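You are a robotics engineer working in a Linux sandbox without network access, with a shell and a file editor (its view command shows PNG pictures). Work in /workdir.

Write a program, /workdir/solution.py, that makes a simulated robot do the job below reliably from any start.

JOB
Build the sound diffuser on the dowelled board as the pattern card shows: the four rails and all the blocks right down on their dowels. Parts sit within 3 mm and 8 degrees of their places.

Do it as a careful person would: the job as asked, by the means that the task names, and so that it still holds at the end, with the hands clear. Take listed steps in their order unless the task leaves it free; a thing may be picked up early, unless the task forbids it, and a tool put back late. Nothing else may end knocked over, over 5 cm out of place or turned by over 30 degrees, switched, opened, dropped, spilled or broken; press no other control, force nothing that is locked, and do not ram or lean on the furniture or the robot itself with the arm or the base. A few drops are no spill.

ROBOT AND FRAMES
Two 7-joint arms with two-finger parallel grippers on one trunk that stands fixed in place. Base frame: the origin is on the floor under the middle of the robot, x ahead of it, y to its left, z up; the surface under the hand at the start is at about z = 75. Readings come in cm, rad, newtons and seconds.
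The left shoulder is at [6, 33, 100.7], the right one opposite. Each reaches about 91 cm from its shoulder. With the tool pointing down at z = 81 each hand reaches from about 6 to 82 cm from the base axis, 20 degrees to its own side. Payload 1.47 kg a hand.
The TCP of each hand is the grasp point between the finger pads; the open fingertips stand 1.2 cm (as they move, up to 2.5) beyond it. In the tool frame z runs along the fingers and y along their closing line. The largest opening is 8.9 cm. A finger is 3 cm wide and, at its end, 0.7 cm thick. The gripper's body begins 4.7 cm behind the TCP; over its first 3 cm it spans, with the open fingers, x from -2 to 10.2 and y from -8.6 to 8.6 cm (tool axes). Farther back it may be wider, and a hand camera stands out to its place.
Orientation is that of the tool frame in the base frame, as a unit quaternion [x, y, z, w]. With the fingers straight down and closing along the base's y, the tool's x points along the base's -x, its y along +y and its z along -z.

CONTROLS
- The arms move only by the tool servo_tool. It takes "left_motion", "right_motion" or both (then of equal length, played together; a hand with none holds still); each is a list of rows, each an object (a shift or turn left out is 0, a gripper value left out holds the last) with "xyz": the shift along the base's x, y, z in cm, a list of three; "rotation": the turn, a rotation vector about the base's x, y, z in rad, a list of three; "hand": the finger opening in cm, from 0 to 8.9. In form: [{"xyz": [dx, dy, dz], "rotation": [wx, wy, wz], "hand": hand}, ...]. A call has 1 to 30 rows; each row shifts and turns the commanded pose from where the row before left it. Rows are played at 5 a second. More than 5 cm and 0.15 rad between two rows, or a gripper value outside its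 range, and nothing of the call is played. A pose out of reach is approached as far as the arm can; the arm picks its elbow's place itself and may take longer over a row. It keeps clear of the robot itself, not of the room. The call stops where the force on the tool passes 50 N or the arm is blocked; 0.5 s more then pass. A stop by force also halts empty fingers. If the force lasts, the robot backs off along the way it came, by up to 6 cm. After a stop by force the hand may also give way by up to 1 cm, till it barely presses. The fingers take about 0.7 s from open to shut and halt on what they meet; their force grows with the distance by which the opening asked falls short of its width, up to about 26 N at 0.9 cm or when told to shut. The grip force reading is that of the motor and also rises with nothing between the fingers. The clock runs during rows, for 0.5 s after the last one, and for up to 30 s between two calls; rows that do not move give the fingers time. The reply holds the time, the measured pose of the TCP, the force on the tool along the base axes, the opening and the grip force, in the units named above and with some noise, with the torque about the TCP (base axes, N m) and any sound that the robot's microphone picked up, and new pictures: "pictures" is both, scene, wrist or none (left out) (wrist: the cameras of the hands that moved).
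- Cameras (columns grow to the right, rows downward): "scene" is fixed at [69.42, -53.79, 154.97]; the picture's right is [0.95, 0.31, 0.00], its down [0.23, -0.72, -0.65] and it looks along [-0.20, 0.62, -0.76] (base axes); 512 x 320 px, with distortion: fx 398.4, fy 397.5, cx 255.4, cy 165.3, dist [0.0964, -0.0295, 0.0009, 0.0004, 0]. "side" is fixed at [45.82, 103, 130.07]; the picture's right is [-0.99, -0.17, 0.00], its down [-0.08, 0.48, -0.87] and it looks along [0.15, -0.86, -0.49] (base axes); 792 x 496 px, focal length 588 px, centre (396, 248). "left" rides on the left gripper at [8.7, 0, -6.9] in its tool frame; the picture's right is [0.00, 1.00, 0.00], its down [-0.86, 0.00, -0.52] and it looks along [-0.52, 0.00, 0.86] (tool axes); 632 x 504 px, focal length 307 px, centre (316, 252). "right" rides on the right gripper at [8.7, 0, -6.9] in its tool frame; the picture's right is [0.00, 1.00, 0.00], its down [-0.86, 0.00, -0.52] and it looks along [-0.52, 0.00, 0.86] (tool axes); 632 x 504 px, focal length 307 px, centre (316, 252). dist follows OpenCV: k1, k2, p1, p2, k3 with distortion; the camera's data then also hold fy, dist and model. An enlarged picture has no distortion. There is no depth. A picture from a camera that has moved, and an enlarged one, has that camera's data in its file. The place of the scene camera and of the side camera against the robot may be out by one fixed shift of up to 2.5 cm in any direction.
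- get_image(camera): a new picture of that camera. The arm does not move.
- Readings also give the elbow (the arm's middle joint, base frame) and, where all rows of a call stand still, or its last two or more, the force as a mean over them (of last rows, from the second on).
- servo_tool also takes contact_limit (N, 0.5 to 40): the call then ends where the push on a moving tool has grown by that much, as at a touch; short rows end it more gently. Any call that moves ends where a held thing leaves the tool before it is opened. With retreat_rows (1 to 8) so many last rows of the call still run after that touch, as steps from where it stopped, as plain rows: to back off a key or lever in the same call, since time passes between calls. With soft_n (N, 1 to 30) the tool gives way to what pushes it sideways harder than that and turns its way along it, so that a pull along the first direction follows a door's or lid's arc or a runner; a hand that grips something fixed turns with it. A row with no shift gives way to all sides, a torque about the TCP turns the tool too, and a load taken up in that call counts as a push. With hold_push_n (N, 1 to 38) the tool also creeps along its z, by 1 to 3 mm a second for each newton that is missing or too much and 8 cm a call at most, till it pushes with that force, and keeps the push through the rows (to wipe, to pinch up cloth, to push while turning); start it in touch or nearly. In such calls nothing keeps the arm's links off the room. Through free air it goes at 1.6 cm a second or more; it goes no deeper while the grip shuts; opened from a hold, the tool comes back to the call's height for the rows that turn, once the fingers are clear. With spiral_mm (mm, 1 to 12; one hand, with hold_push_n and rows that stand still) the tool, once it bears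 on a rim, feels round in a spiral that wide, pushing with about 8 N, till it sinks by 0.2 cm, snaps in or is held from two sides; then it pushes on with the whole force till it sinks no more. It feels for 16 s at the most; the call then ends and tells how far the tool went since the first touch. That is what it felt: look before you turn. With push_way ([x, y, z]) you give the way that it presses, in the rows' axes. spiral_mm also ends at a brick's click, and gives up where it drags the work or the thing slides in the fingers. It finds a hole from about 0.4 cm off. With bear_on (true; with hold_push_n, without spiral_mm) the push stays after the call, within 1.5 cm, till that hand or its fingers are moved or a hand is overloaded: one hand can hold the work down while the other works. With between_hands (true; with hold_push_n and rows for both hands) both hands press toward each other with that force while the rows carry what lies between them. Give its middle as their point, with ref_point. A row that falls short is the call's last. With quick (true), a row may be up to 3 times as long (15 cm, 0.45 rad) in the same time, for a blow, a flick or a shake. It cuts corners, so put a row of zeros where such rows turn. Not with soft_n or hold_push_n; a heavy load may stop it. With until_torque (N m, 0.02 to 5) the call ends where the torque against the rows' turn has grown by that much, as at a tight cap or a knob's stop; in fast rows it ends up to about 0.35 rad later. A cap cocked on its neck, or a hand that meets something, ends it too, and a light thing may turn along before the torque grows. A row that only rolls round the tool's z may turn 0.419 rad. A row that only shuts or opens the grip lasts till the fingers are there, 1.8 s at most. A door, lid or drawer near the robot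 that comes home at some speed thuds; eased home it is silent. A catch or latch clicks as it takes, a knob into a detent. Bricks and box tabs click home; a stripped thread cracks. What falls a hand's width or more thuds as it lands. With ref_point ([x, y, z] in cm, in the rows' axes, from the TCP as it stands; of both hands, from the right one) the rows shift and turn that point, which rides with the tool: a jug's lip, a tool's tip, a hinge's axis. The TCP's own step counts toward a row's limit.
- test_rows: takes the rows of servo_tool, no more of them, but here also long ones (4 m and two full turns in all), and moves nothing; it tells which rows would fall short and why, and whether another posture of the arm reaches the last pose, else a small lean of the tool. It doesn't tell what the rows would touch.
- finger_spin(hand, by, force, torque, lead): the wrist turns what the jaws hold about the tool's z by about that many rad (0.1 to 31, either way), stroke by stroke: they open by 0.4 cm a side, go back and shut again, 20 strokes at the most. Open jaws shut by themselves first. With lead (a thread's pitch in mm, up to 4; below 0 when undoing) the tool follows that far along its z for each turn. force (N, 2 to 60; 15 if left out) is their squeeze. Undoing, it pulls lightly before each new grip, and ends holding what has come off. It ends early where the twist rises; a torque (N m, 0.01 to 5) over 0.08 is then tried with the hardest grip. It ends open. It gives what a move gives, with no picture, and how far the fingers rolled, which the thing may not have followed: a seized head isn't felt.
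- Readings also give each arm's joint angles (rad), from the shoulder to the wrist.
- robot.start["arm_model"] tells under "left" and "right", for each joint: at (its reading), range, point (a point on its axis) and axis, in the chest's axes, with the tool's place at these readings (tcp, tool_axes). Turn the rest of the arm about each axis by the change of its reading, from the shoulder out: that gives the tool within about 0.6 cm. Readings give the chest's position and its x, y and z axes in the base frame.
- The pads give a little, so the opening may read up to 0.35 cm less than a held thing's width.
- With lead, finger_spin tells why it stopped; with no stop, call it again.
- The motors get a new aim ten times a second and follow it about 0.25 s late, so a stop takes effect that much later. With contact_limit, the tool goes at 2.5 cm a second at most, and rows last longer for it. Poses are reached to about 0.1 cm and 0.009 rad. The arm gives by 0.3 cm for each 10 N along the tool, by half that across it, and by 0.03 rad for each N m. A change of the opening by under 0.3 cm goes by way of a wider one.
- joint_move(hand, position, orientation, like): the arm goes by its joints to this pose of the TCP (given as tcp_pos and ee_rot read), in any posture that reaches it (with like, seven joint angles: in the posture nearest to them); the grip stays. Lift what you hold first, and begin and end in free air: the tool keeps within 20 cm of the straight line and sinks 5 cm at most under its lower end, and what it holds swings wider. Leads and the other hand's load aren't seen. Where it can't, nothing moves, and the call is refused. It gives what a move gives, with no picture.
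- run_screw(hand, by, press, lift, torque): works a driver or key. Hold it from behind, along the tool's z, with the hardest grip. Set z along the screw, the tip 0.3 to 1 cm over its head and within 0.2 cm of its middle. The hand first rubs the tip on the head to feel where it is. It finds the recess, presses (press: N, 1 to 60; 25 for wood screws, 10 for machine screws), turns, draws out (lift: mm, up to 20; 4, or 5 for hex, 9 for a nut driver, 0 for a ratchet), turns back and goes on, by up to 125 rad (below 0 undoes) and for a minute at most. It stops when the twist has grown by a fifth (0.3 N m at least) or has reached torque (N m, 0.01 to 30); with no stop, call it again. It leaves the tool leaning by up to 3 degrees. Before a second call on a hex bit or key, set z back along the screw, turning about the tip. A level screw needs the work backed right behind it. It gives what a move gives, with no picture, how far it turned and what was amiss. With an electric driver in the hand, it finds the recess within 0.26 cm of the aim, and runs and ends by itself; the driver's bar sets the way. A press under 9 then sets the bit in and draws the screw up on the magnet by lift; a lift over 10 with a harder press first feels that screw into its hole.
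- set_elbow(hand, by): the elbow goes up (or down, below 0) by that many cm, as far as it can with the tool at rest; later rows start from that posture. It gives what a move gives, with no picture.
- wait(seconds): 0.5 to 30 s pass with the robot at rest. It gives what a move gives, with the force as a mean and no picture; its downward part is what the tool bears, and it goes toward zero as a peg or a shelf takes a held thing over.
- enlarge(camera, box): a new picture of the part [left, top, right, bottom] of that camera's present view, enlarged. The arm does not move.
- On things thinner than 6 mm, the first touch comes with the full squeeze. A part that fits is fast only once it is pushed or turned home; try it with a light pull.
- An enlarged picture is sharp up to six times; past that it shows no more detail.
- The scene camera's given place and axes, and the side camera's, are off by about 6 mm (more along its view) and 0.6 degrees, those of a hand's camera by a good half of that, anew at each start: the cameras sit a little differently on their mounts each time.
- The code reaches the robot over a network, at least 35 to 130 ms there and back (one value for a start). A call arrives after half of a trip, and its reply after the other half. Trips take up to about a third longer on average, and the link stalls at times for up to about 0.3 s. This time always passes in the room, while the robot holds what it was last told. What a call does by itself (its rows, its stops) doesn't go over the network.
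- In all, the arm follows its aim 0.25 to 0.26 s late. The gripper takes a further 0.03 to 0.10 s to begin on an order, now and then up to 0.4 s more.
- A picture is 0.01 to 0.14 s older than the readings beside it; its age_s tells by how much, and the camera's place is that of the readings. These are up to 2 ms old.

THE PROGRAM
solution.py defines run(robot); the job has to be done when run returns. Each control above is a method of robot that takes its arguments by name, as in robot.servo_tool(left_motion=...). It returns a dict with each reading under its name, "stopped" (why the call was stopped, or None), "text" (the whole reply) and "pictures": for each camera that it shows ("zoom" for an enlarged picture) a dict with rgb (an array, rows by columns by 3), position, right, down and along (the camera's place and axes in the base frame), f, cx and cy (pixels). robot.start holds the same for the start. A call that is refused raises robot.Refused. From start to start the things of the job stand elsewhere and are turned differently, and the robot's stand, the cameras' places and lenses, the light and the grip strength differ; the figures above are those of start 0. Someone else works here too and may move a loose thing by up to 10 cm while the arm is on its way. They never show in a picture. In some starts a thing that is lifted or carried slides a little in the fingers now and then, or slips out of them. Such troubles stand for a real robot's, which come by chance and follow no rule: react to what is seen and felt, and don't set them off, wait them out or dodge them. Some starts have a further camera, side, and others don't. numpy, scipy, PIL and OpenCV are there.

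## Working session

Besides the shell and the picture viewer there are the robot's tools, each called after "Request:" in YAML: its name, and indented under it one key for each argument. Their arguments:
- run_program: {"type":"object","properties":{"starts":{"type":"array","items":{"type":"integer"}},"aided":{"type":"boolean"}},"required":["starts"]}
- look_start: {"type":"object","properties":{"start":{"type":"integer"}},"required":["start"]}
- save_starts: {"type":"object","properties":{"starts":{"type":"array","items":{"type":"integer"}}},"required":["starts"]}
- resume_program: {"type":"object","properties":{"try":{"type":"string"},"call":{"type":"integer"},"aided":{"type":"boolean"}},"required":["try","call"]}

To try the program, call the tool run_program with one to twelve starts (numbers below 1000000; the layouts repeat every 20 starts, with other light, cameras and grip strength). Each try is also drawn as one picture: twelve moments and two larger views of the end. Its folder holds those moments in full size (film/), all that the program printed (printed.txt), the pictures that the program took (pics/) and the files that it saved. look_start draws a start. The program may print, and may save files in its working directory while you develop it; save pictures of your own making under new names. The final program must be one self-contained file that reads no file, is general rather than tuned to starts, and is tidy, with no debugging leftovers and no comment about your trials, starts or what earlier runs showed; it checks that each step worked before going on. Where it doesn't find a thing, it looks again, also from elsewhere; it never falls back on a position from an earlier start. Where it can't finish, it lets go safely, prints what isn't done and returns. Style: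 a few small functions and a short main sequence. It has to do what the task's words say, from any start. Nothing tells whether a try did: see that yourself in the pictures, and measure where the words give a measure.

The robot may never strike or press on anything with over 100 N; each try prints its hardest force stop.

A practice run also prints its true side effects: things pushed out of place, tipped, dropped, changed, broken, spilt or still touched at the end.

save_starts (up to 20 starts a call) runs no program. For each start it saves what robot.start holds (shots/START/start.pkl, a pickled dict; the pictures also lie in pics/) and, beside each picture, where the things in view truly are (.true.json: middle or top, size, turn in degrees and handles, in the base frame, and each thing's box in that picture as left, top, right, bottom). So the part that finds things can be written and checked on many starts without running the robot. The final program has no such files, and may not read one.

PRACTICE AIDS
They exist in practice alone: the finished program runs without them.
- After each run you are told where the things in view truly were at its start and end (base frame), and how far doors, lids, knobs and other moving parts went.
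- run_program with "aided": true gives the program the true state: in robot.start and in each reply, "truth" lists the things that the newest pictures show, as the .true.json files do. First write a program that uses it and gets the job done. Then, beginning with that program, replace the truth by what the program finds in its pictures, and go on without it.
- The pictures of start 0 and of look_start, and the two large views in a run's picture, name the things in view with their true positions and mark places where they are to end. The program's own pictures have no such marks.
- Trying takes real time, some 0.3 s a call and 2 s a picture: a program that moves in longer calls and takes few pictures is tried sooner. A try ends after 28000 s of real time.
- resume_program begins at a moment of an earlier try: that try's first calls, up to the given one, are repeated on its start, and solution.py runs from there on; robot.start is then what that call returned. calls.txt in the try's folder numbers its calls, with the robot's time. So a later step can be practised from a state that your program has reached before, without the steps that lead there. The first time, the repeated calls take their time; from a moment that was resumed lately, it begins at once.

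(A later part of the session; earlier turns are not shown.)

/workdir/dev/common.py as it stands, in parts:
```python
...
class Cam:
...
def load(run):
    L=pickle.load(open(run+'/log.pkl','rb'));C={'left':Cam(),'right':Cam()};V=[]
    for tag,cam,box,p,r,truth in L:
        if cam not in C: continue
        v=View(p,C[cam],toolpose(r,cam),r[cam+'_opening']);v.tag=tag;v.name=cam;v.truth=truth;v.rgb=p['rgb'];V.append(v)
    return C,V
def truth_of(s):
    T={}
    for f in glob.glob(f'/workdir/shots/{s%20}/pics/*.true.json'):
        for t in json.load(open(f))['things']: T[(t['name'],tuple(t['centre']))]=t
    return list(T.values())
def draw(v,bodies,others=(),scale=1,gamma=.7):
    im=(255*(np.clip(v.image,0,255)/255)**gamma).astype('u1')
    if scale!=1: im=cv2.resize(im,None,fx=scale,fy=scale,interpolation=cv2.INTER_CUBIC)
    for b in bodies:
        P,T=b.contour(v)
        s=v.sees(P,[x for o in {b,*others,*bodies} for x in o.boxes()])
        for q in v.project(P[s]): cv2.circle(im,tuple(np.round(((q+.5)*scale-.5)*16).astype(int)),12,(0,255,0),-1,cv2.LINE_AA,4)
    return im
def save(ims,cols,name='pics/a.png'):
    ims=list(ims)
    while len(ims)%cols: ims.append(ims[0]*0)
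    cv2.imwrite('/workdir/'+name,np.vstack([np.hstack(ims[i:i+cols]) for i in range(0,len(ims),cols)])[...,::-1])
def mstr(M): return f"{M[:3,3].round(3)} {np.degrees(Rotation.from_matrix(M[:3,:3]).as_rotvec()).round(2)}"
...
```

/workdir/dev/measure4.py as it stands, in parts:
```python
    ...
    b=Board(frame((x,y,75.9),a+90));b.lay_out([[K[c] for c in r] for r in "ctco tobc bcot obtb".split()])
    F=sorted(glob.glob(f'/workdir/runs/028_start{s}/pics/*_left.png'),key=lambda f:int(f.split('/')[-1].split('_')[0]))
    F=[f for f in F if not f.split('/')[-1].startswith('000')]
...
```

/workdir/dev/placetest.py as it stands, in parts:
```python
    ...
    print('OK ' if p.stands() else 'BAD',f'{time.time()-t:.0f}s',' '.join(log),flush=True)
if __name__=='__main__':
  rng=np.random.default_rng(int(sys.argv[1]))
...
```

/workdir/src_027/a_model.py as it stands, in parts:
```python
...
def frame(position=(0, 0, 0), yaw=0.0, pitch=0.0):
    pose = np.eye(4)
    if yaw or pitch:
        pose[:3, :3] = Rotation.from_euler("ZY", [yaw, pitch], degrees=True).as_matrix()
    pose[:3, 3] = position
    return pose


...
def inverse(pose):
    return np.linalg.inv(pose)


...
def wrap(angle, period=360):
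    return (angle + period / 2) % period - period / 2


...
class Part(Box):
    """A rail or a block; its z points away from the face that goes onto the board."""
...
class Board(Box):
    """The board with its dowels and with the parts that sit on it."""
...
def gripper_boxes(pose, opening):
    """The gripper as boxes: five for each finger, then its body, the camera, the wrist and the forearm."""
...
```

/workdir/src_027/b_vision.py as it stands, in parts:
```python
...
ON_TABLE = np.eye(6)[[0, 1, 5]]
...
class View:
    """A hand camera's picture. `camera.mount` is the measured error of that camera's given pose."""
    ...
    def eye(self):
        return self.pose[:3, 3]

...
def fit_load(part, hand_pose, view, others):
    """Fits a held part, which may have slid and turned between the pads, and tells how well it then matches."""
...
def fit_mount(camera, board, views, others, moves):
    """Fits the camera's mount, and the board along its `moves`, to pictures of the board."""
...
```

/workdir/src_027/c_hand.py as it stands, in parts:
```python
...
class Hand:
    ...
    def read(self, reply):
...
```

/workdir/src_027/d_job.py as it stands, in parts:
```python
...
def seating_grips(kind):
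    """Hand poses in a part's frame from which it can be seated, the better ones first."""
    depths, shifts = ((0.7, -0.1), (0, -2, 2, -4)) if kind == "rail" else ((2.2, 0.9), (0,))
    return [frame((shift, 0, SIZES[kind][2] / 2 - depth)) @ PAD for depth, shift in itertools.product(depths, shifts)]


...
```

```bash
cd /workdir && sed -n 1130,1510p solution.py
```

```text
            raise Trouble(f"the {gone.kind} part is not where it was", gone.centre)

    def candidates(self, kind, views, spot):
        """Fitted poses of such a part with their match: standing anywhere, or lying any way near the spot."""
        x, y = self.board.centre[:2]
        yaws = range(-90, 90, 3) if kind == "rail" else range(-45, 45, 6)
        for pose in search(Part(kind, np.eye(4)).flattened(), views, (x - 28, x + 36, y - 58, y + 58), yaws, 10):
            part = Part(kind, pose)
            yield fit(part, views, self.things()), part
        for turn in FACES_UP[:3 if kind == "rail" else 2] if spot is not None else ():
            for pose in hunt(kind, turn, views, self.things(), spot):
                part = Part(kind, pose)
                yield fit_freely(part, views, self.things()), part

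    def believes(self, part, quality, views):
        """Whether a fitted part is real. The many edges of the board and the card call for a better match."""
        others = self.things()
        doubtful = clearance(part, [self.board]) < 0.5 or clearance(part, [self.card]) < 0.5 and not part.stands()
        return (quality > (0.68 if doubtful else 0.55)
                and clearance(part, [self.board, *self.loose]) > -0.9 and self.card.distance(part.centre) > 0.5
                and match(part, views, others)[1] >= 30 and has_its_colour(part, views, others))

    def take_stock(self, views, spot=None):
        """Checks the loose parts and searches for the missing ones."""
        self.check_loose(views)
        found = [one for kind in filter(self.missing, SIZES) for one in self.candidates(kind, views, spot)]
        for quality, part in sorted(found, key=lambda one: -one[0]):
            if self.missing(part.kind) and self.believes(part, quality, views):
                self.note(part, views)

    def note(self, part, views):
        """Adds a part that was found, with its hole at the likelier end; it may also sit in a slot of its own."""
        for slot in self.open_slots(part.kind):
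            if np.linalg.norm(self.board.part_in(slot).centre - part.centre) < 0.4 and abs(part.pose[2, 2]) > 0.998:
                slot.filled = True
                return
        ends = sorted((part, part.reversed()), key=lambda one: -one.pose[2, 2])
        self.loose.append(max(ends, key=lambda one: lightness_of_top(one, views, self.things())))

    def look_around(self, spot):
        """Takes stock from all round the spot."""
        hand = min(self.hands, key=lambda hand: np.linalg.norm(spot[:2] - hand.shoulder[:2]))
        views = [self.view_from(hand, spot[0] + dx, spot[1] + dy, 108, yaw, pitch) for dx, dy, yaw, pitch in
                 ((0, -4, 90, 0), (-15, 0, 180, 25), (-6, 0, 180, 20), (6, 0, 180, 5), (0, 4, 270, 0))]
        if not self.still_there(self.board, views):
            self.find_board()
        self.take_stock(views, spot)

    def look_everywhere(self):
        """Takes stock all over the table, till nothing is missing."""
        for dx, dy in (0, 0), (0, 28), (0, -28), (18, 22), (18, -22), (0, 48), (0, -48):
            if any(map(self.missing, SIZES)):
                self.look_around(self.board.centre + (dx, dy, 0) + RANDOM.uniform(-3, 3, 3))


class Job(Table):
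    """The steps of the job. `failed` holds the hand poses of picks and placings that did not work."""

    def __init__(self, robot):
        super().__init__(robot)
        self.failed = []

    # ---- choosing grips and places

    def gets_to(self, hand, part, grip):
        pose = part.pose @ grip
        return pose[2, 2] > -0.1 and hand.reaches(pose) and hand.reaches(self.above(pose, part, grip))

    def tried(self, pose):
        return any(np.allclose(pose[:3, :3], bad[:3, :3], atol=0.2) and np.allclose(pose, bad, atol=2)
                   for bad in self.failed)

    def holds(self, hands, part, grips):
        """The ways to take the part: what is in the way, part, hand and grip."""
        for grip, hand in itertools.product(grips, hands):
            if not self.tried(part.pose @ grip) and self.gets_to(hand, part, grip):
                yield in_the_way(part, grip, self.things(but=part), 0.25), part, hand, grip

    def drags(self, part, waiting):
        """The ways to drag the part till it can be taken: what is in the way, hand, its first pose and the shift."""
        others, grips, turn = self.things(but=part), moving_grips(part), part.uppermost()
        top, yaw = apply(part.pose @ turn, part.extents(turn) * (0, 0, 0.5)), heading(part.pose @ turn)
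        for reach, bearing in itertools.product((2.5, 5, 9), range(0, 360, 45)):
            way = apply(frame(yaw=yaw + bearing), (reach, 0, 0))
            path = [Part(part.kind, frame(share * way) @ part.pose) for share in (0.25, 0.5, 0.75, 1)]
            if all(in_the_way(path[-1], grip, [self.board, self.card, *waiting], 0.8) for grip in grips):
                continue
            for aside, quarter, hand in itertools.product((0, 0.55, -0.55), (0, 90, 180, 270), self.hands):
                start = frame(top, yaw + quarter) @ frame((0, aside, fingertip(0)))
                fingers = [box for share in (0, 0.5, 1) for box in gripper_boxes(frame(share * way) @ start, 0)]
                if not self.tried(start) and hand.reaches(self.above(start)) and hand.reaches(frame(way) @ start):
                    yield touched(fingers, others, 0.1) | touched(path, others, -0.3), hand, start, way

    def seats(self, part, grip):
        """The builder's ways to seat the part, best with the camera over the board: what is in the way, slot, turn."""
        ways, others = [], self.things(but=part)
        for slot, turn in itertools.product(self.open_slots(part.kind), symmetries(part.kind)):
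            seated = self.board.part_in(slot)
            if self.gets_to(self.builder, seated, turn @ grip):
                pose = seated.pose @ turn @ grip
                shaft = Box(raised(seated.pose, 10), 2 * seated.half + (0, 0, 20))
                on_top = {other for other in self.loose if not other.stands() and clearance(shaft, [other]) < 0.1}
                blockers = on_top | in_the_way(seated, turn @ grip, others, 0.15)
                ways.append((len(blockers), pose[:3, 0] @ (self.board.centre - pose[:3, 3]), blockers, slot, turn))
        return [way[2:] for way in sorted(ways, key=lambda way: way[:2])]

    def easiest(self, plans, waiting=()):
        """The first of the plans with the fewest things in its way, all of them loose and not waiting for it."""
        best = None
        for plan in plans:
            if plan[0] <= set(self.loose) - set(waiting) and (not best or len(plan[0]) < len(best[0])):
                best = plan
                if not plan[0]:
                    break
        return best

    def free_spots(self, part):
        """Roomy places in the work area; best those near the part and the board and away from the table's edge."""
        spots = self.board.centre + list(itertools.product(np.arange(-15, 9, 1.5), np.arange(-45, 45, 1.5), [0]))
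        spots = spots[self.room.find_simplex(spots[:, :2]) >= 0]
        for place in [part.centre] + [pose[:3, 3] for pose in self.failed]:
            spots = spots[np.linalg.norm(spots[:, :2] - place[:2], axis=1) > 5]
        room = np.minimum(np.min([thing.distance(spots) for thing in self.things()], 0), 8)
        cost = sum(0.04 * np.linalg.norm(spots - thing.centre, axis=1) for thing in (part, self.board))
        cost += 0.3 * np.maximum(self.board.centre[0] - 7 - spots[:, 0], 0) - room
        spots = spots[[index for index in np.argsort(cost) if room[index] > 2]]
        return spots[first_of_each(spots / 4)]

    def places(self, hand, rest):
        """Where the hand can put its load down so that it rests that way, in the builder's reach."""
        grip, things = hand.grip, self.things()
        for spot, turn in itertools.product(self.free_spots(hand.load), (0, 45, -45, 90, -90, 135, -135, 180)):
            yaw = heading(hand.pose) - heading(rest.pose @ grip) + turn
            placed = Part(rest.kind, frame((*spot[:2], 0), yaw) @ frame((*-rest.centre[:2], 0)) @ rest.pose)
            if (self.builder.stretch(frame((*spot[:2], 100))) < ARM_LENGTH - 2 and self.gets_to(hand, placed, grip)
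                    and clearance(placed, things) > 1 and not in_the_way(placed, grip, things, 0.8)):
                yield placed

    def place_for(self, hand):
        """The hand's load as it is to be put down: as near to upright as may be, and best where it can be turned on."""
        for rest in rests(hand.load, hand.grip):
            for onward in righting_grips(rest)[:30], []:
                for placed in self.places(hand, rest):
                    pose = placed.pose @ hand.grip
                    if ((not onward or any(not hold[0] for hold in self.holds(self.hands, placed, onward)))
                            and hand.can_follow(*self.route(hand, pose), pose)):
                        return placed
        raise Trouble("there is no room to set a part down")

    # ---- handling

    def pick(self, part, hand, grip):
        """Checks the part from above and grips it; False where it proves that this grip will not do."""
        pose = part.pose @ grip
        self.failed.append(pose)
        self.make_ready(hand)
        lookout = raised(pose @ frame((0, 0, 4.5)), 4.5)
        if not hand.can_follow(*self.route(hand, lookout), pose):
            return False
        self.fly(hand, lookout)
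        hand.check_elbow(pose)
        view = hand.look()
        self.loose.remove(part)
        if fit(part, [view], self.things(), spans=(0.9, 0.9, 0.12)) < 0.45:
            raise Trouble(f"the {part.kind} part is not where it was", part.centre)
        self.loose.append(part)
        self.check_table(view)
        if lightness_of_top(part, [view], self.things(but=part)) < CLEAR_HOLE:
            part.pose = part.reversed().pose
            return False
        if in_the_way(part, grip, self.things(but=part), 0.1):
            raise Trouble("something is in the way of the fingers", part.centre)
        hand.go(part.pose @ grip @ frame((0, 0, 4.5)), opening=passing(part, grip), contact_limit=6)
        hand.go(part.pose @ grip, contact_limit=6)
        hand.set_fingers(0)
        self.loose.remove(part)
        if abs(hand.opening - part.width(grip)) > 0.4:
            hand.set_fingers(hand.opening + 1.2)
            raise Trouble("the fingers missed the part", part.centre)
        self.failed.pop()
        hand.take(part)
        return True

    def see_load(self, hand, view):
        """Measures how the load lies in the fingers."""
        twin = copy.copy(hand.load)
        quality = fit_load(twin, hand.pose, view, self.things())
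        if quality > 0.45:
            hand.load.pose, hand.grip = twin.pose, inverse(twin.pose) @ hand.pose
        return quality > 0.45

    def release(self, hand):
        """Lets go, draws back and takes a picture."""
        part, hand.load = hand.load, None
        hand.set_fingers(passing(part, hand.grip))
        hand.move(self.above(raised(hand.aim, 6)))
        return hand.look()

    def set_down(self, hand):
        """Puts the load on the table."""
        part, placed = hand.load, self.place_for(hand)
        self.failed.append(placed.pose @ hand.grip)
        self.fly(hand, placed.pose @ hand.grip)
        self.see_load(hand, hand.look())
        pose = placed.pose @ hand.grip
        hand.check_elbow(pose)
        hand.go(raised(pose, 1.2), contact_limit=6)
        hand.move(raised(pose, -0.8), step=0.2, contact_limit=4)
        self.failed.pop()
        part.pose, part.was_set_down = part.flattened().pose, True
        self.loose.append(part)
        self.check_table(self.release(hand))

    def drag(self, hand, start, way):
        """Slides a part along under the tips of the shut fingers, and looks at what came of it."""
        self.failed.append(start)
        self.make_ready(hand)
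        self.fly(hand, start)
        hand.set_fingers(0)
        if hand.move(raised(start, 1), contact_limit=4) or hand.move(raised(start, -1), step=0.2, contact_limit=2):
            hand.stroke(way)
        hand.move(self.above(hand.aim))
        self.look_around(hand.pose[:3, 3])

    def move_aside(self, part, waiting=()):
        """Moves the part, or first what is in the way of that, to a free spot, and turns it toward upright."""
        hold = part.was_set_down and self.easiest(self.holds(self.hands, part, righting_grips(part)), waiting)
        hold = hold or self.easiest(self.holds(self.hands, part, moving_grips(part)), waiting)
        blockers, *plan = hold or self.easiest(self.drags(part, waiting), waiting) or [None]
        if blockers:
            self.move_aside(max(blockers, key=lambda other: other.centre[2]), (*waiting, part))
        elif hold:
            if self.pick(*plan):
                self.set_down(plan[1])
        elif plan:
            self.drag(*plan)
        else:
            self.failed.clear()
            self.loose.remove(part)
            raise Trouble(f"no hand gets at the {part.kind} part", part.centre, 2)

    def way_in(self, slot):
        """How far above its seat a part first comes among its neighbours, and a shift that keeps it off them."""
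        seated = self.board.part_in(slot)
        near = [part for part in self.board.boxes()[1:] if clearance(seated, [part]) < 1]
        if not near:
            return DOWEL_HEIGHT, np.zeros(3)
        shifts = list(itertools.product((0, -0.12, 0.12), (0, -0.12, 0.12), [0])) @ self.board.pose[:3, :3].T
        spaces = gaps([Part(slot.kind, frame(shift) @ seated.pose) for shift in shifts], near)
        cost = np.exp(-spaces / 0.1).sum(1) + 0.1 * np.linalg.norm(shifts, axis=1)
        return max(2 * part.half[2] for part in near), shifts[cost.argmin()]

    def line_up(self, slot, turn):
        """Measures the board and the load, and gives the hand's pose at the seat."""
        hand, twin = self.builder, copy.copy(self.board)
        view = hand.look()
        if fit(twin, [view], [*self.loose, hand.load], spans=(0.6, 0.6, 0.04)) < 0.4:
            self.find_board()
            raise Trouble("the board is not where it was", self.board.centre)
        self.board.pose = twin.pose
        if not self.see_load(hand, view):
            raise Trouble("the part is not seen in the fingers")
        return self.board.pose @ slot.pose @ turn @ hand.grip

    def lower(self, pose, entry, aside):
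        """Lowers the load gently, keeping its foot in line, and tells whether it came right down."""
        hand = self.builder
        foot = apply(inverse(hand.grip), (0, 0, -hand.load.half[2]))
        for height, shift in (entry + 0.7, aside), (max(entry - 0.5, 2.2), aside), (2.2, aside), (2.0, 0 * aside):
            target = raised(frame(shift) @ pose, height)
            target[:2, 3] += (pose - hand.pose)[:2, :3] @ foot * (height < entry + 0.7)
            if hand.move(target, step=0.35, contact_limit=4):
                return False
        hand.press()
        return hand.pose[2, 3] < pose[2, 3] + 0.3

    def check_seated(self, slot, view):
        """Makes sure from a picture that the part sits in its slot, right down."""
        part, upward = self.board.part_in(slot), np.eye(6)[[2]]
        slot.filled = False
        sweep(part, [view], self.things(), upward, np.array([2.0]))
        quality = refine(part, [view], self.things(), np.eye(6)[:3], (0.05, 0.05, 0.5))
        slot.filled = quality > 0.4 and part.centre[2] < self.board.part_in(slot).centre[2] + 0.6
        if not slot.filled:
            raise Trouble(f"the {slot.kind} part is not right down on its dowels", part.centre)

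    def seat(self, slot, turn):
        """Puts the load onto its dowels, and lets go once it is right down."""
        hand = self.builder
        self.fly(hand, self.board.pose @ slot.pose @ turn @ hand.grip)
        entry, aside = self.way_in(slot)
        if hand.load.centre[2] > self.board.part_in(slot).centre[2] + entry + 3.5:
            hand.move(raised(self.line_up(slot, turn), entry + 1.3), contact_limit=6)
        for nudge in (0, 0), (0, 0), (0.12, 0), (-0.12, 0), (0, 0.12), (0, -0.12):
            pose = frame((*nudge, 0)) @ self.line_up(slot, turn)
            if self.lower(pose, entry, aside):
                slot.filled = True
                return self.check_seated(slot, self.release(hand))
            hand.move(raised(hand.aim, max(pose[2, 3] + entry + 1.3 - hand.aim[2, 3], 1)), step=1)
        raise Trouble(f"the {slot.kind} part does not go onto its dowels")

    def seatings(self, parts):
        """The builder's ways to take one of these parts and seat it: what is in the way, part, hand and grip."""
        for grip in seating_grips(parts[0].kind):
            for there, *_ in self.seats(parts[0], grip)[:1]:
                for part in parts:
                    grips = [turn @ grip for turn in symmetries(part.kind) if part.pose[2, 2] > 0.85]
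                    yield from ((there | here, *rest) for here, *rest in self.holds([self.builder], part, grips))

    def advance(self, kind):
        """Seats one part of that kind, or makes one ready for that. Fallen parts come first."""
        hand = self.builder
        parts = sorted((part for part in self.loose if part.kind == kind), key=lambda part: -hand.stretch(part.pose))
        if not parts:
            raise Trouble(f"the next {kind} part was not found", weight=5)
        for part in self.loose:
            if not part.stands() and (part.kind == kind or clearance(part, [self.board]) < 1):
                return self.move_aside(part)
        plan = self.easiest(self.seatings(parts))
        if not plan or plan[0]:
            self.move_aside(max(plan[0], key=lambda other: other.centre[2]) if plan else parts[0])
        elif self.pick(*plan[1:]):
            for blockers, slot, turn in self.seats(hand.load, hand.grip)[:1]:
                return self.seat(slot, turn)
            self.set_down(hand)

    def recover(self, spots):
        """Gets the hands empty and clear, and looks again at the spots where something went wrong."""
        for hand in self.hands:
            if hand.load:
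                self.set_down(hand)
                spots.append(self.loose.pop().centre)
        while spots:
            self.look_around(spots[-1])
            spots[:] = [spot for spot in spots if np.linalg.norm((spot - spots[-1])[:2]) > 6]
        self.look_everywhere()

    def build(self):
        """Works on till every slot is filled, or too much has gone wrong with one of them."""
        spots, setbacks, upset = [], collections.Counter(), True
        while kinds := [slot.kind for slot in self.board.slots if not slot.filled]:
            setbacks[len(kinds)] += 0.3
            if setbacks[len(kinds)] > 15:
                return
            try:
                if upset:
                    self.recover(spots)
                    upset = False
                self.advance(min(kinds, key=list(SIZES).index))
            except Trouble as trouble:
                print(trouble)
                setbacks[len(kinds)] += trouble.weight
                spots, upset = spots + [trouble.spot] * (trouble.spot is not None), True

    def leave_load(self, hand):
        """Lowers the load where the hand is, till it touches, and lets go."""
        hand.move(raised(hand.aim, TABLE - hand.aim[2, 3]), contact_limit=4)
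        self.release(hand)

    def finish(self):
        """Lets go of anything still held, parks the hands and says what is not done."""
        for hand, step in itertools.product(self.hands, (self.set_down, self.leave_load)):
            if hand.load:
                attempt(step, hand)
        for hand in self.hands:
            attempt(self.park, hand)
        left = [slot.kind for slot in self.board.slots if not slot.filled] if self.card else ["everything"]
        print("Not done, still to be seated: " + ", ".join(left) if left else "The diffuser is built.")


def run(robot):
    job = Job(robot)
    try:
        if any(attempt(job.survey) for _ in range(3)):
            job.build()
    except robot.Refused as refusal:
        print(refusal)
    job.finish()
```

```bash
cd /workdir && sed -n 420,560p solution.py; cat dev/loadtest.py
```

```text
            rates = np.vstack([edges.by_body for edges in found]) @ moves.T
            offsets, clear = np.hstack([edges.peaks() for edges in found])
            body.pose = body.pose @ twist(solve(rates, offsets, clear, 1 / np.square(spans)) @ moves)
    return match(body, views, others)[0]


def best_of(fits):
    """The best of these matches, each given with its pose; a very good one ends the search."""
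    best = None
    for one in fits:
        best = one if not best or one[0] > best[0] else best
        if best[0] > 0.85:
            break
    return best


def fit(body, views, others=(), spans=(0.6, 0.6, 0.1)):
    """Shifts and turns the body on its level to fit the pictures, and tells how well it then matches."""
    moves = ON_TABLE @ np.kron(np.eye(2), body.pose[:3, :3])

    def swept(pose):
        body.pose = pose
        sweep(body, views, others, moves, np.array(spans))
        return refine(body, views, others, moves, spans), body.pose

    start = body.pose
    quality, pose = refine(body, views, others, moves, spans), body.pose
    if quality < 0.8:
        quality, pose = best_of([(quality, pose), swept(start)])
    if body.kind == "rail" and 0.35 < quality < 0.7 and abs(pose[2, 0]) < 0.01:
        quality, pose = best_of(swept(pose @ frame((along, 0, 0))) for along in (0, 1, -1, 2, -2, 3, -3, 4, -4))
    body.pose = pose
    return quality


def fit_freely(part, views, others):
    """Fits a part that may lie aslant, and tells how well it then matches."""
    for _ in range(3):
        quality = refine(part, views, others, np.eye(6), (0.5, 0.5, 0.5, 0.1, 0.1, 0.1))
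        if quality < 0.4:
            return quality
    flat = part.flattened()
    if np.linalg.norm(flat.corners() - part.corners(), axis=1).max() < 0.7:
        part.pose = flat.pose
        quality = max(quality, fit(part, views, others))
    return quality


def fit_load(part, hand_pose, view, others):
    """Fits a held part, which may have slid and turned between the pads, and tells how well it then matches."""
    grip = inverse(part.pose) @ hand_pose
    axes, spans = grip[:3, :3].T, np.array([0.5, 0.2, 0.5, 0.01, 0.12, 0.01])

    def swept(slid, *sweeps):
        part.pose = hand_pose @ frame(slid) @ inverse(grip)
        pivot = grip[:3, 3] - slid @ axes
        moves = np.block([[axes, np.zeros((3, 3))], [np.cross(pivot, axes), axes]])
        for chosen in [1], *sweeps:
            sweep(part, [view], others, moves[chosen], spans[chosen] * 1.6)
        quality = refine(part, [view], others, moves, spans)
        return quality * min(match(part, [view], others)[1] / 45, 1), part.pose

    starts = [((0, 0, 0), [0, 1], [0, 1])] + [((x, 0, 0),) for x in (0, 0.4, -0.4)]
    starts += [((0, 0, -z), [0, 2, 4], [0, 1]) for z in (0, 0.8, 1.6, 2.4)]
    best = best_of(swept(*start) for start in starts)
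    if best[0] < 0.65:
        slides = -apply(inverse(grip), Box(np.eye(4), 2 * part.half + 2).grid(1.0)) * (1, 0, 1)
        slides = sorted(slides[first_of_each(slides * 3)], key=np.linalg.norm)
        best = best_of([best, best_of(swept(slid, [0, 2, 4], [0, 1]) for slid in slides)])
    quality, part.pose = best
    return quality


def fit_mount(camera, board, views, others, moves):
    """Fits the camera's mount, and the board along its `moves`, to pictures of the board."""
    def fitted(mount, pose):
        camera.mount, board.pose = mount, pose
        for reach in (9, 7, 5, 4, 3, 2, 2) * 3:
            found = edges_in(views, board, others, reach)
            if found:
                rates = np.vstack([np.c_[edges.by_mount, edges.by_body @ moves.T] for edges in found])
                offsets, clear = np.hstack([edges.peaks() for edges in found])
                step = solve(rates, offsets, clear, np.r_[[10] * 3, [1e4] * 3, [10] * len(moves)])
                camera.mount = camera.mount @ twist(step[:6])
                board.pose = board.pose @ twist(step[6:] @ moves)
        return match(board, views, others)[0], camera.mount, board.pose

    start, mounts = board.pose, [camera.mount, *map(twist, RANDOM.normal(0, np.repeat((0.4, 0.006), 3), (12, 6)))]
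    quality, camera.mount, board.pose = best_of(fitted(mount, start) for mount in mounts)
    return quality


def blurred(field, width):
    return cv2.GaussianBlur(field.real, (0, 0), width) + 1j * cv2.GaussianBlur(field.imag, (0, 0), width)


def edge_field(views, xs, ys, z):
    """The edges that the pictures agree on in the level plane z, as complex numbers of twice their direction."""
    grid = np.stack([*np.meshgrid(xs, ys, indexing="ij"), np.full((len(xs), len(ys)), z)], -1)
    total, cover = np.zeros(grid.shape[:2], np.complex64), np.zeros(grid.shape[:2], np.float32)
    for view in views:
        coarse = grid[2::4, 2::4]
        steep = np.clip((unit(view.eye - coarse)[..., 2] - 0.45) / 0.35, 0, 1)
        weight = steep * view.sees(coarse.reshape(-1, 3)).reshape(steep.shape)
        if not weight.any():
            continue
        weight = cv2.resize(cv2.erode(weight.astype(np.float32), None), grid.shape[1::-1])
        plane = view.sample(view.project(grid))
        slope = cv2.Sobel(plane, -1, 0, 1, scale=0.25) + 1j * cv2.Sobel(plane, -1, 1, 0, scale=0.25)
        field = (slope ** 2).sum(2) / (np.linalg.norm(plane, axis=2) + 35) ** 2
        total += weight * field / (abs(field) + 0.03)
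        cover += weight
    return blurred(total / (cover + 0.3), 1)


def top_sides(body, yaw):
    """The sides of the body's top faces at that yaw: height, direction of the normal, and points."""
    for (pose, half), (axis, sign) in itertools.product(body.tops(), itertools.product((0, 1), (-1, 1))):
        pose = frame(yaw=yaw) @ pose
        points = np.zeros((int(3 + 1.2 * half[1 - axis]), 3))
        points[:, axis], points[:, 2] = sign * half[axis], half[2]
        points[:, 1 - axis] = np.linspace(-1, 1, len(points)) * (half[1 - axis] - 0.4)
        points = apply(pose, points)
        yield round(body.centre[2] + points[0, 2], 1), np.radians(heading(pose) + 90 * axis), points[:, :2]


def search(body, views, area, yaws, count):
    """The likeliest poses of a level body in the area (x from, x to, y from, y to)."""
    pad = int(np.hypot(*body.half[:2]) / CELL) + 2
    xs, ys = (np.arange(low - pad * CELL, high + pad * CELL, CELL) for low, high in (area[:2], area[2:]))
    rows, columns = len(xs) - 2 * pad, len(ys) - 2 * pad
    fields, best, best_yaw = {}, np.zeros((rows, columns), np.float32), np.zeros((rows, columns))
    for yaw in yaws:
        sides = []
        for z, normal, points in top_sides(body, yaw):
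            if z not in fields:
                fields[z] = edge_field(views, xs, ys, z)
            line = sum(fields[z][i:i + rows, j:j + columns] for i, j in np.rint(points / CELL).astype(int) + pad)
            sides.append(np.sqrt(np.maximum((line * np.complex64(np.exp(-2j * normal))).real / len(points), 0)))
        score = np.mean(sides, 0) ** 2
        best_yaw[score > best] = yaw
exec(open('/workdir/dev/common.py').read())
import re
t=time.time()
for run in sys.argv[1:]:
    R=views(run);out=[]
    for l in open(f'/workdir/runs/{run}/log.txt'):
        m=re.match(r'\[(\d+) .*load ([\d.]+) in hand \[(.*?)\] slid \[(.*?)\]',l)
        if not m: continue
        v=getview(R[int(m[1])]);g=inverse(v.hand)@v.load.pose
        q=fit_load(v.load,v.hand,v,[x for x in v.things if x is not v.load]);L=inverse(v.hand)@v.load.pose
        old=np.array(m[3].split(),float)
        if q<.75 or abs(L[:3,3]-old).max()>.1: print(run[4:],m[1],v.load.kind,'old',m[2],old,'new %.2f'%q,L[:3,3].round(2),np.degrees(rotation_of(L@inverse(g)).as_rotvec()).round(1),'was',g[:3,3].round(2))
        out.append(q)
    print(run,len(out),np.round(np.percentile(out,[0,10,50]),2),round(time.time()-t))
```

```bash
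cd /workdir && cat > dev/t113.py <<'E'
exec(open('/workdir/dev/common.py').read())
CAM=np.eye(4);CAM[:3,:3]=np.diag([-1,1,-1])@np.array([[0,1,0],[-.857,0,-.515],[-.515,0,.857]]).T;CAM[:3,3]=(-8.7,0,6.9)
def vw(f,c,o=5.3):
    p=json.load(open(f[:-3]+'json'));p['rgb']=cv2.imread(f)[...,::-1];v=View(p,c,frame((0,0,300)),5)
    hand=v.given@inverse(CAM);v.in_front=gripper_boxes(hand,o)[:-3];v.hand=hand;return v
if __name__=='__main__':
    s=113
    t=[t for t in truth_of(s) if 'dowel' in t['name']][0];x,y=t['centre'][:2]
    b=Board(frame((x,y,75.9),wrap(t['yaw'],90)))
    F=sorted(glob.glob(f'/workdir/runs/028_start{s}/pics/*_left.png'),key=lambda f:int(f.split('/')[-1].split('_')[0]))[1:]
    c=Cam();print(fit_mount(c,b,[vw(f,c) for f in F[:5]],[],ON_TABLE),mstr(c.mount))
    for sl in b.rails: sl.filled=True
    grip=seating_grips('cream')[0];T=[]
    for n in (168,171,174,177,180,183,187,192,197,203,208,214):
        v=vw(f'/workdir/runs/028_start{s}/pics/{n}_left.png',c,4.0)
        p=Part('cream',v.hand@inverse(grip));q=fit_load(p,v.hand,v,[b])
        if q>.45: grip=inverse(p.pose)@v.hand
        print(n,'hand',mstr(v.hand),f'q {q:.2f} in hand',mstr(inverse(v.hand)@p.pose))
        im=draw(v,[p],scale=3)[600:1200,700:1200].copy();cv2.putText(im,str(n),(10,30),0,1,(255,255,0),2);T.append(im)
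    save(T,4)
E
python3 dev/t113.py
```

```text
0.9816145736753471 [-0.086 -0.139 -1.036] [ 0.22 -0.29  0.44]
168 hand [45.483 11.3   87.294] [  -0.87    0.22 -179.03] q 0.67 in hand [ 0.095 -0.136 -1.095] [ 0.33 -4.11  0.1 ]
171 hand [46.724 11.274 85.15 ] [   2.48    0.18 -179.05] q 0.73 in hand [ 1.843 -0.288  1.865] [  0.45 -11.85   0.6 ]
174 hand [46.793 11.37  86.075] [   2.22    0.07 -179.15] q 0.75 in hand [ 1.57  -0.337  2.04 ] [  0.89 -12.7    1.1 ]
177 hand [47.294 11.332 86.124] [   2.23    0.09 -179.16] q 0.81 in hand [ 3.296 -0.024  0.696] [ 1.06 -6.52  1.31]
180 hand [47.987 11.439 85.701] [   1.64    0.57 -179.16] q 0.86 in hand [ 3.351 -0.028  0.573] [ 1.   -2.67  0.97]
183 hand [48.236 11.34  85.663] [   0.99    0.41 -179.19] q 0.86 in hand [ 3.344 -0.033  0.598] [ 0.85 -3.5   0.69]
187 hand [48.408 11.483 85.888] [   3.04    0.81 -179.1 ] q 0.85 in hand [ 3.346 -0.032  0.606] [ 0.44 -1.42  0.6 ]
192 hand [53.621 23.968 85.464] [-5.97  5.69 90.85] q 0.79 in hand [ 3.369 -0.066  0.737] [ 1.46 -3.35  0.38]
197 hand [47.671 23.891 88.33 ] [ 1.54 -3.05 90.95] q 0.88 in hand [-0.7   -0.022 -4.057] [ 1.85 -7.22 -0.1 ]
203 hand [53.65  25.381 92.916] [-3.47  2.31 90.93] q 0.97 in hand [-0.645 -0.007 -4.183] [ 1.11 -6.65 -0.41]
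208 hand [ 38.515 -12.034  91.096] [-3.63  2.7  90.97] q 0.80 in hand [-0.678 -0.001 -4.148] [ 1.13 -6.69 -0.28]
214 hand [53.637 27.07  93.394] [-3.16  2.75 91.02] q 0.94 in hand [-0.651 -0.014 -4.172] [ 0.98 -6.59 -0.57]
```

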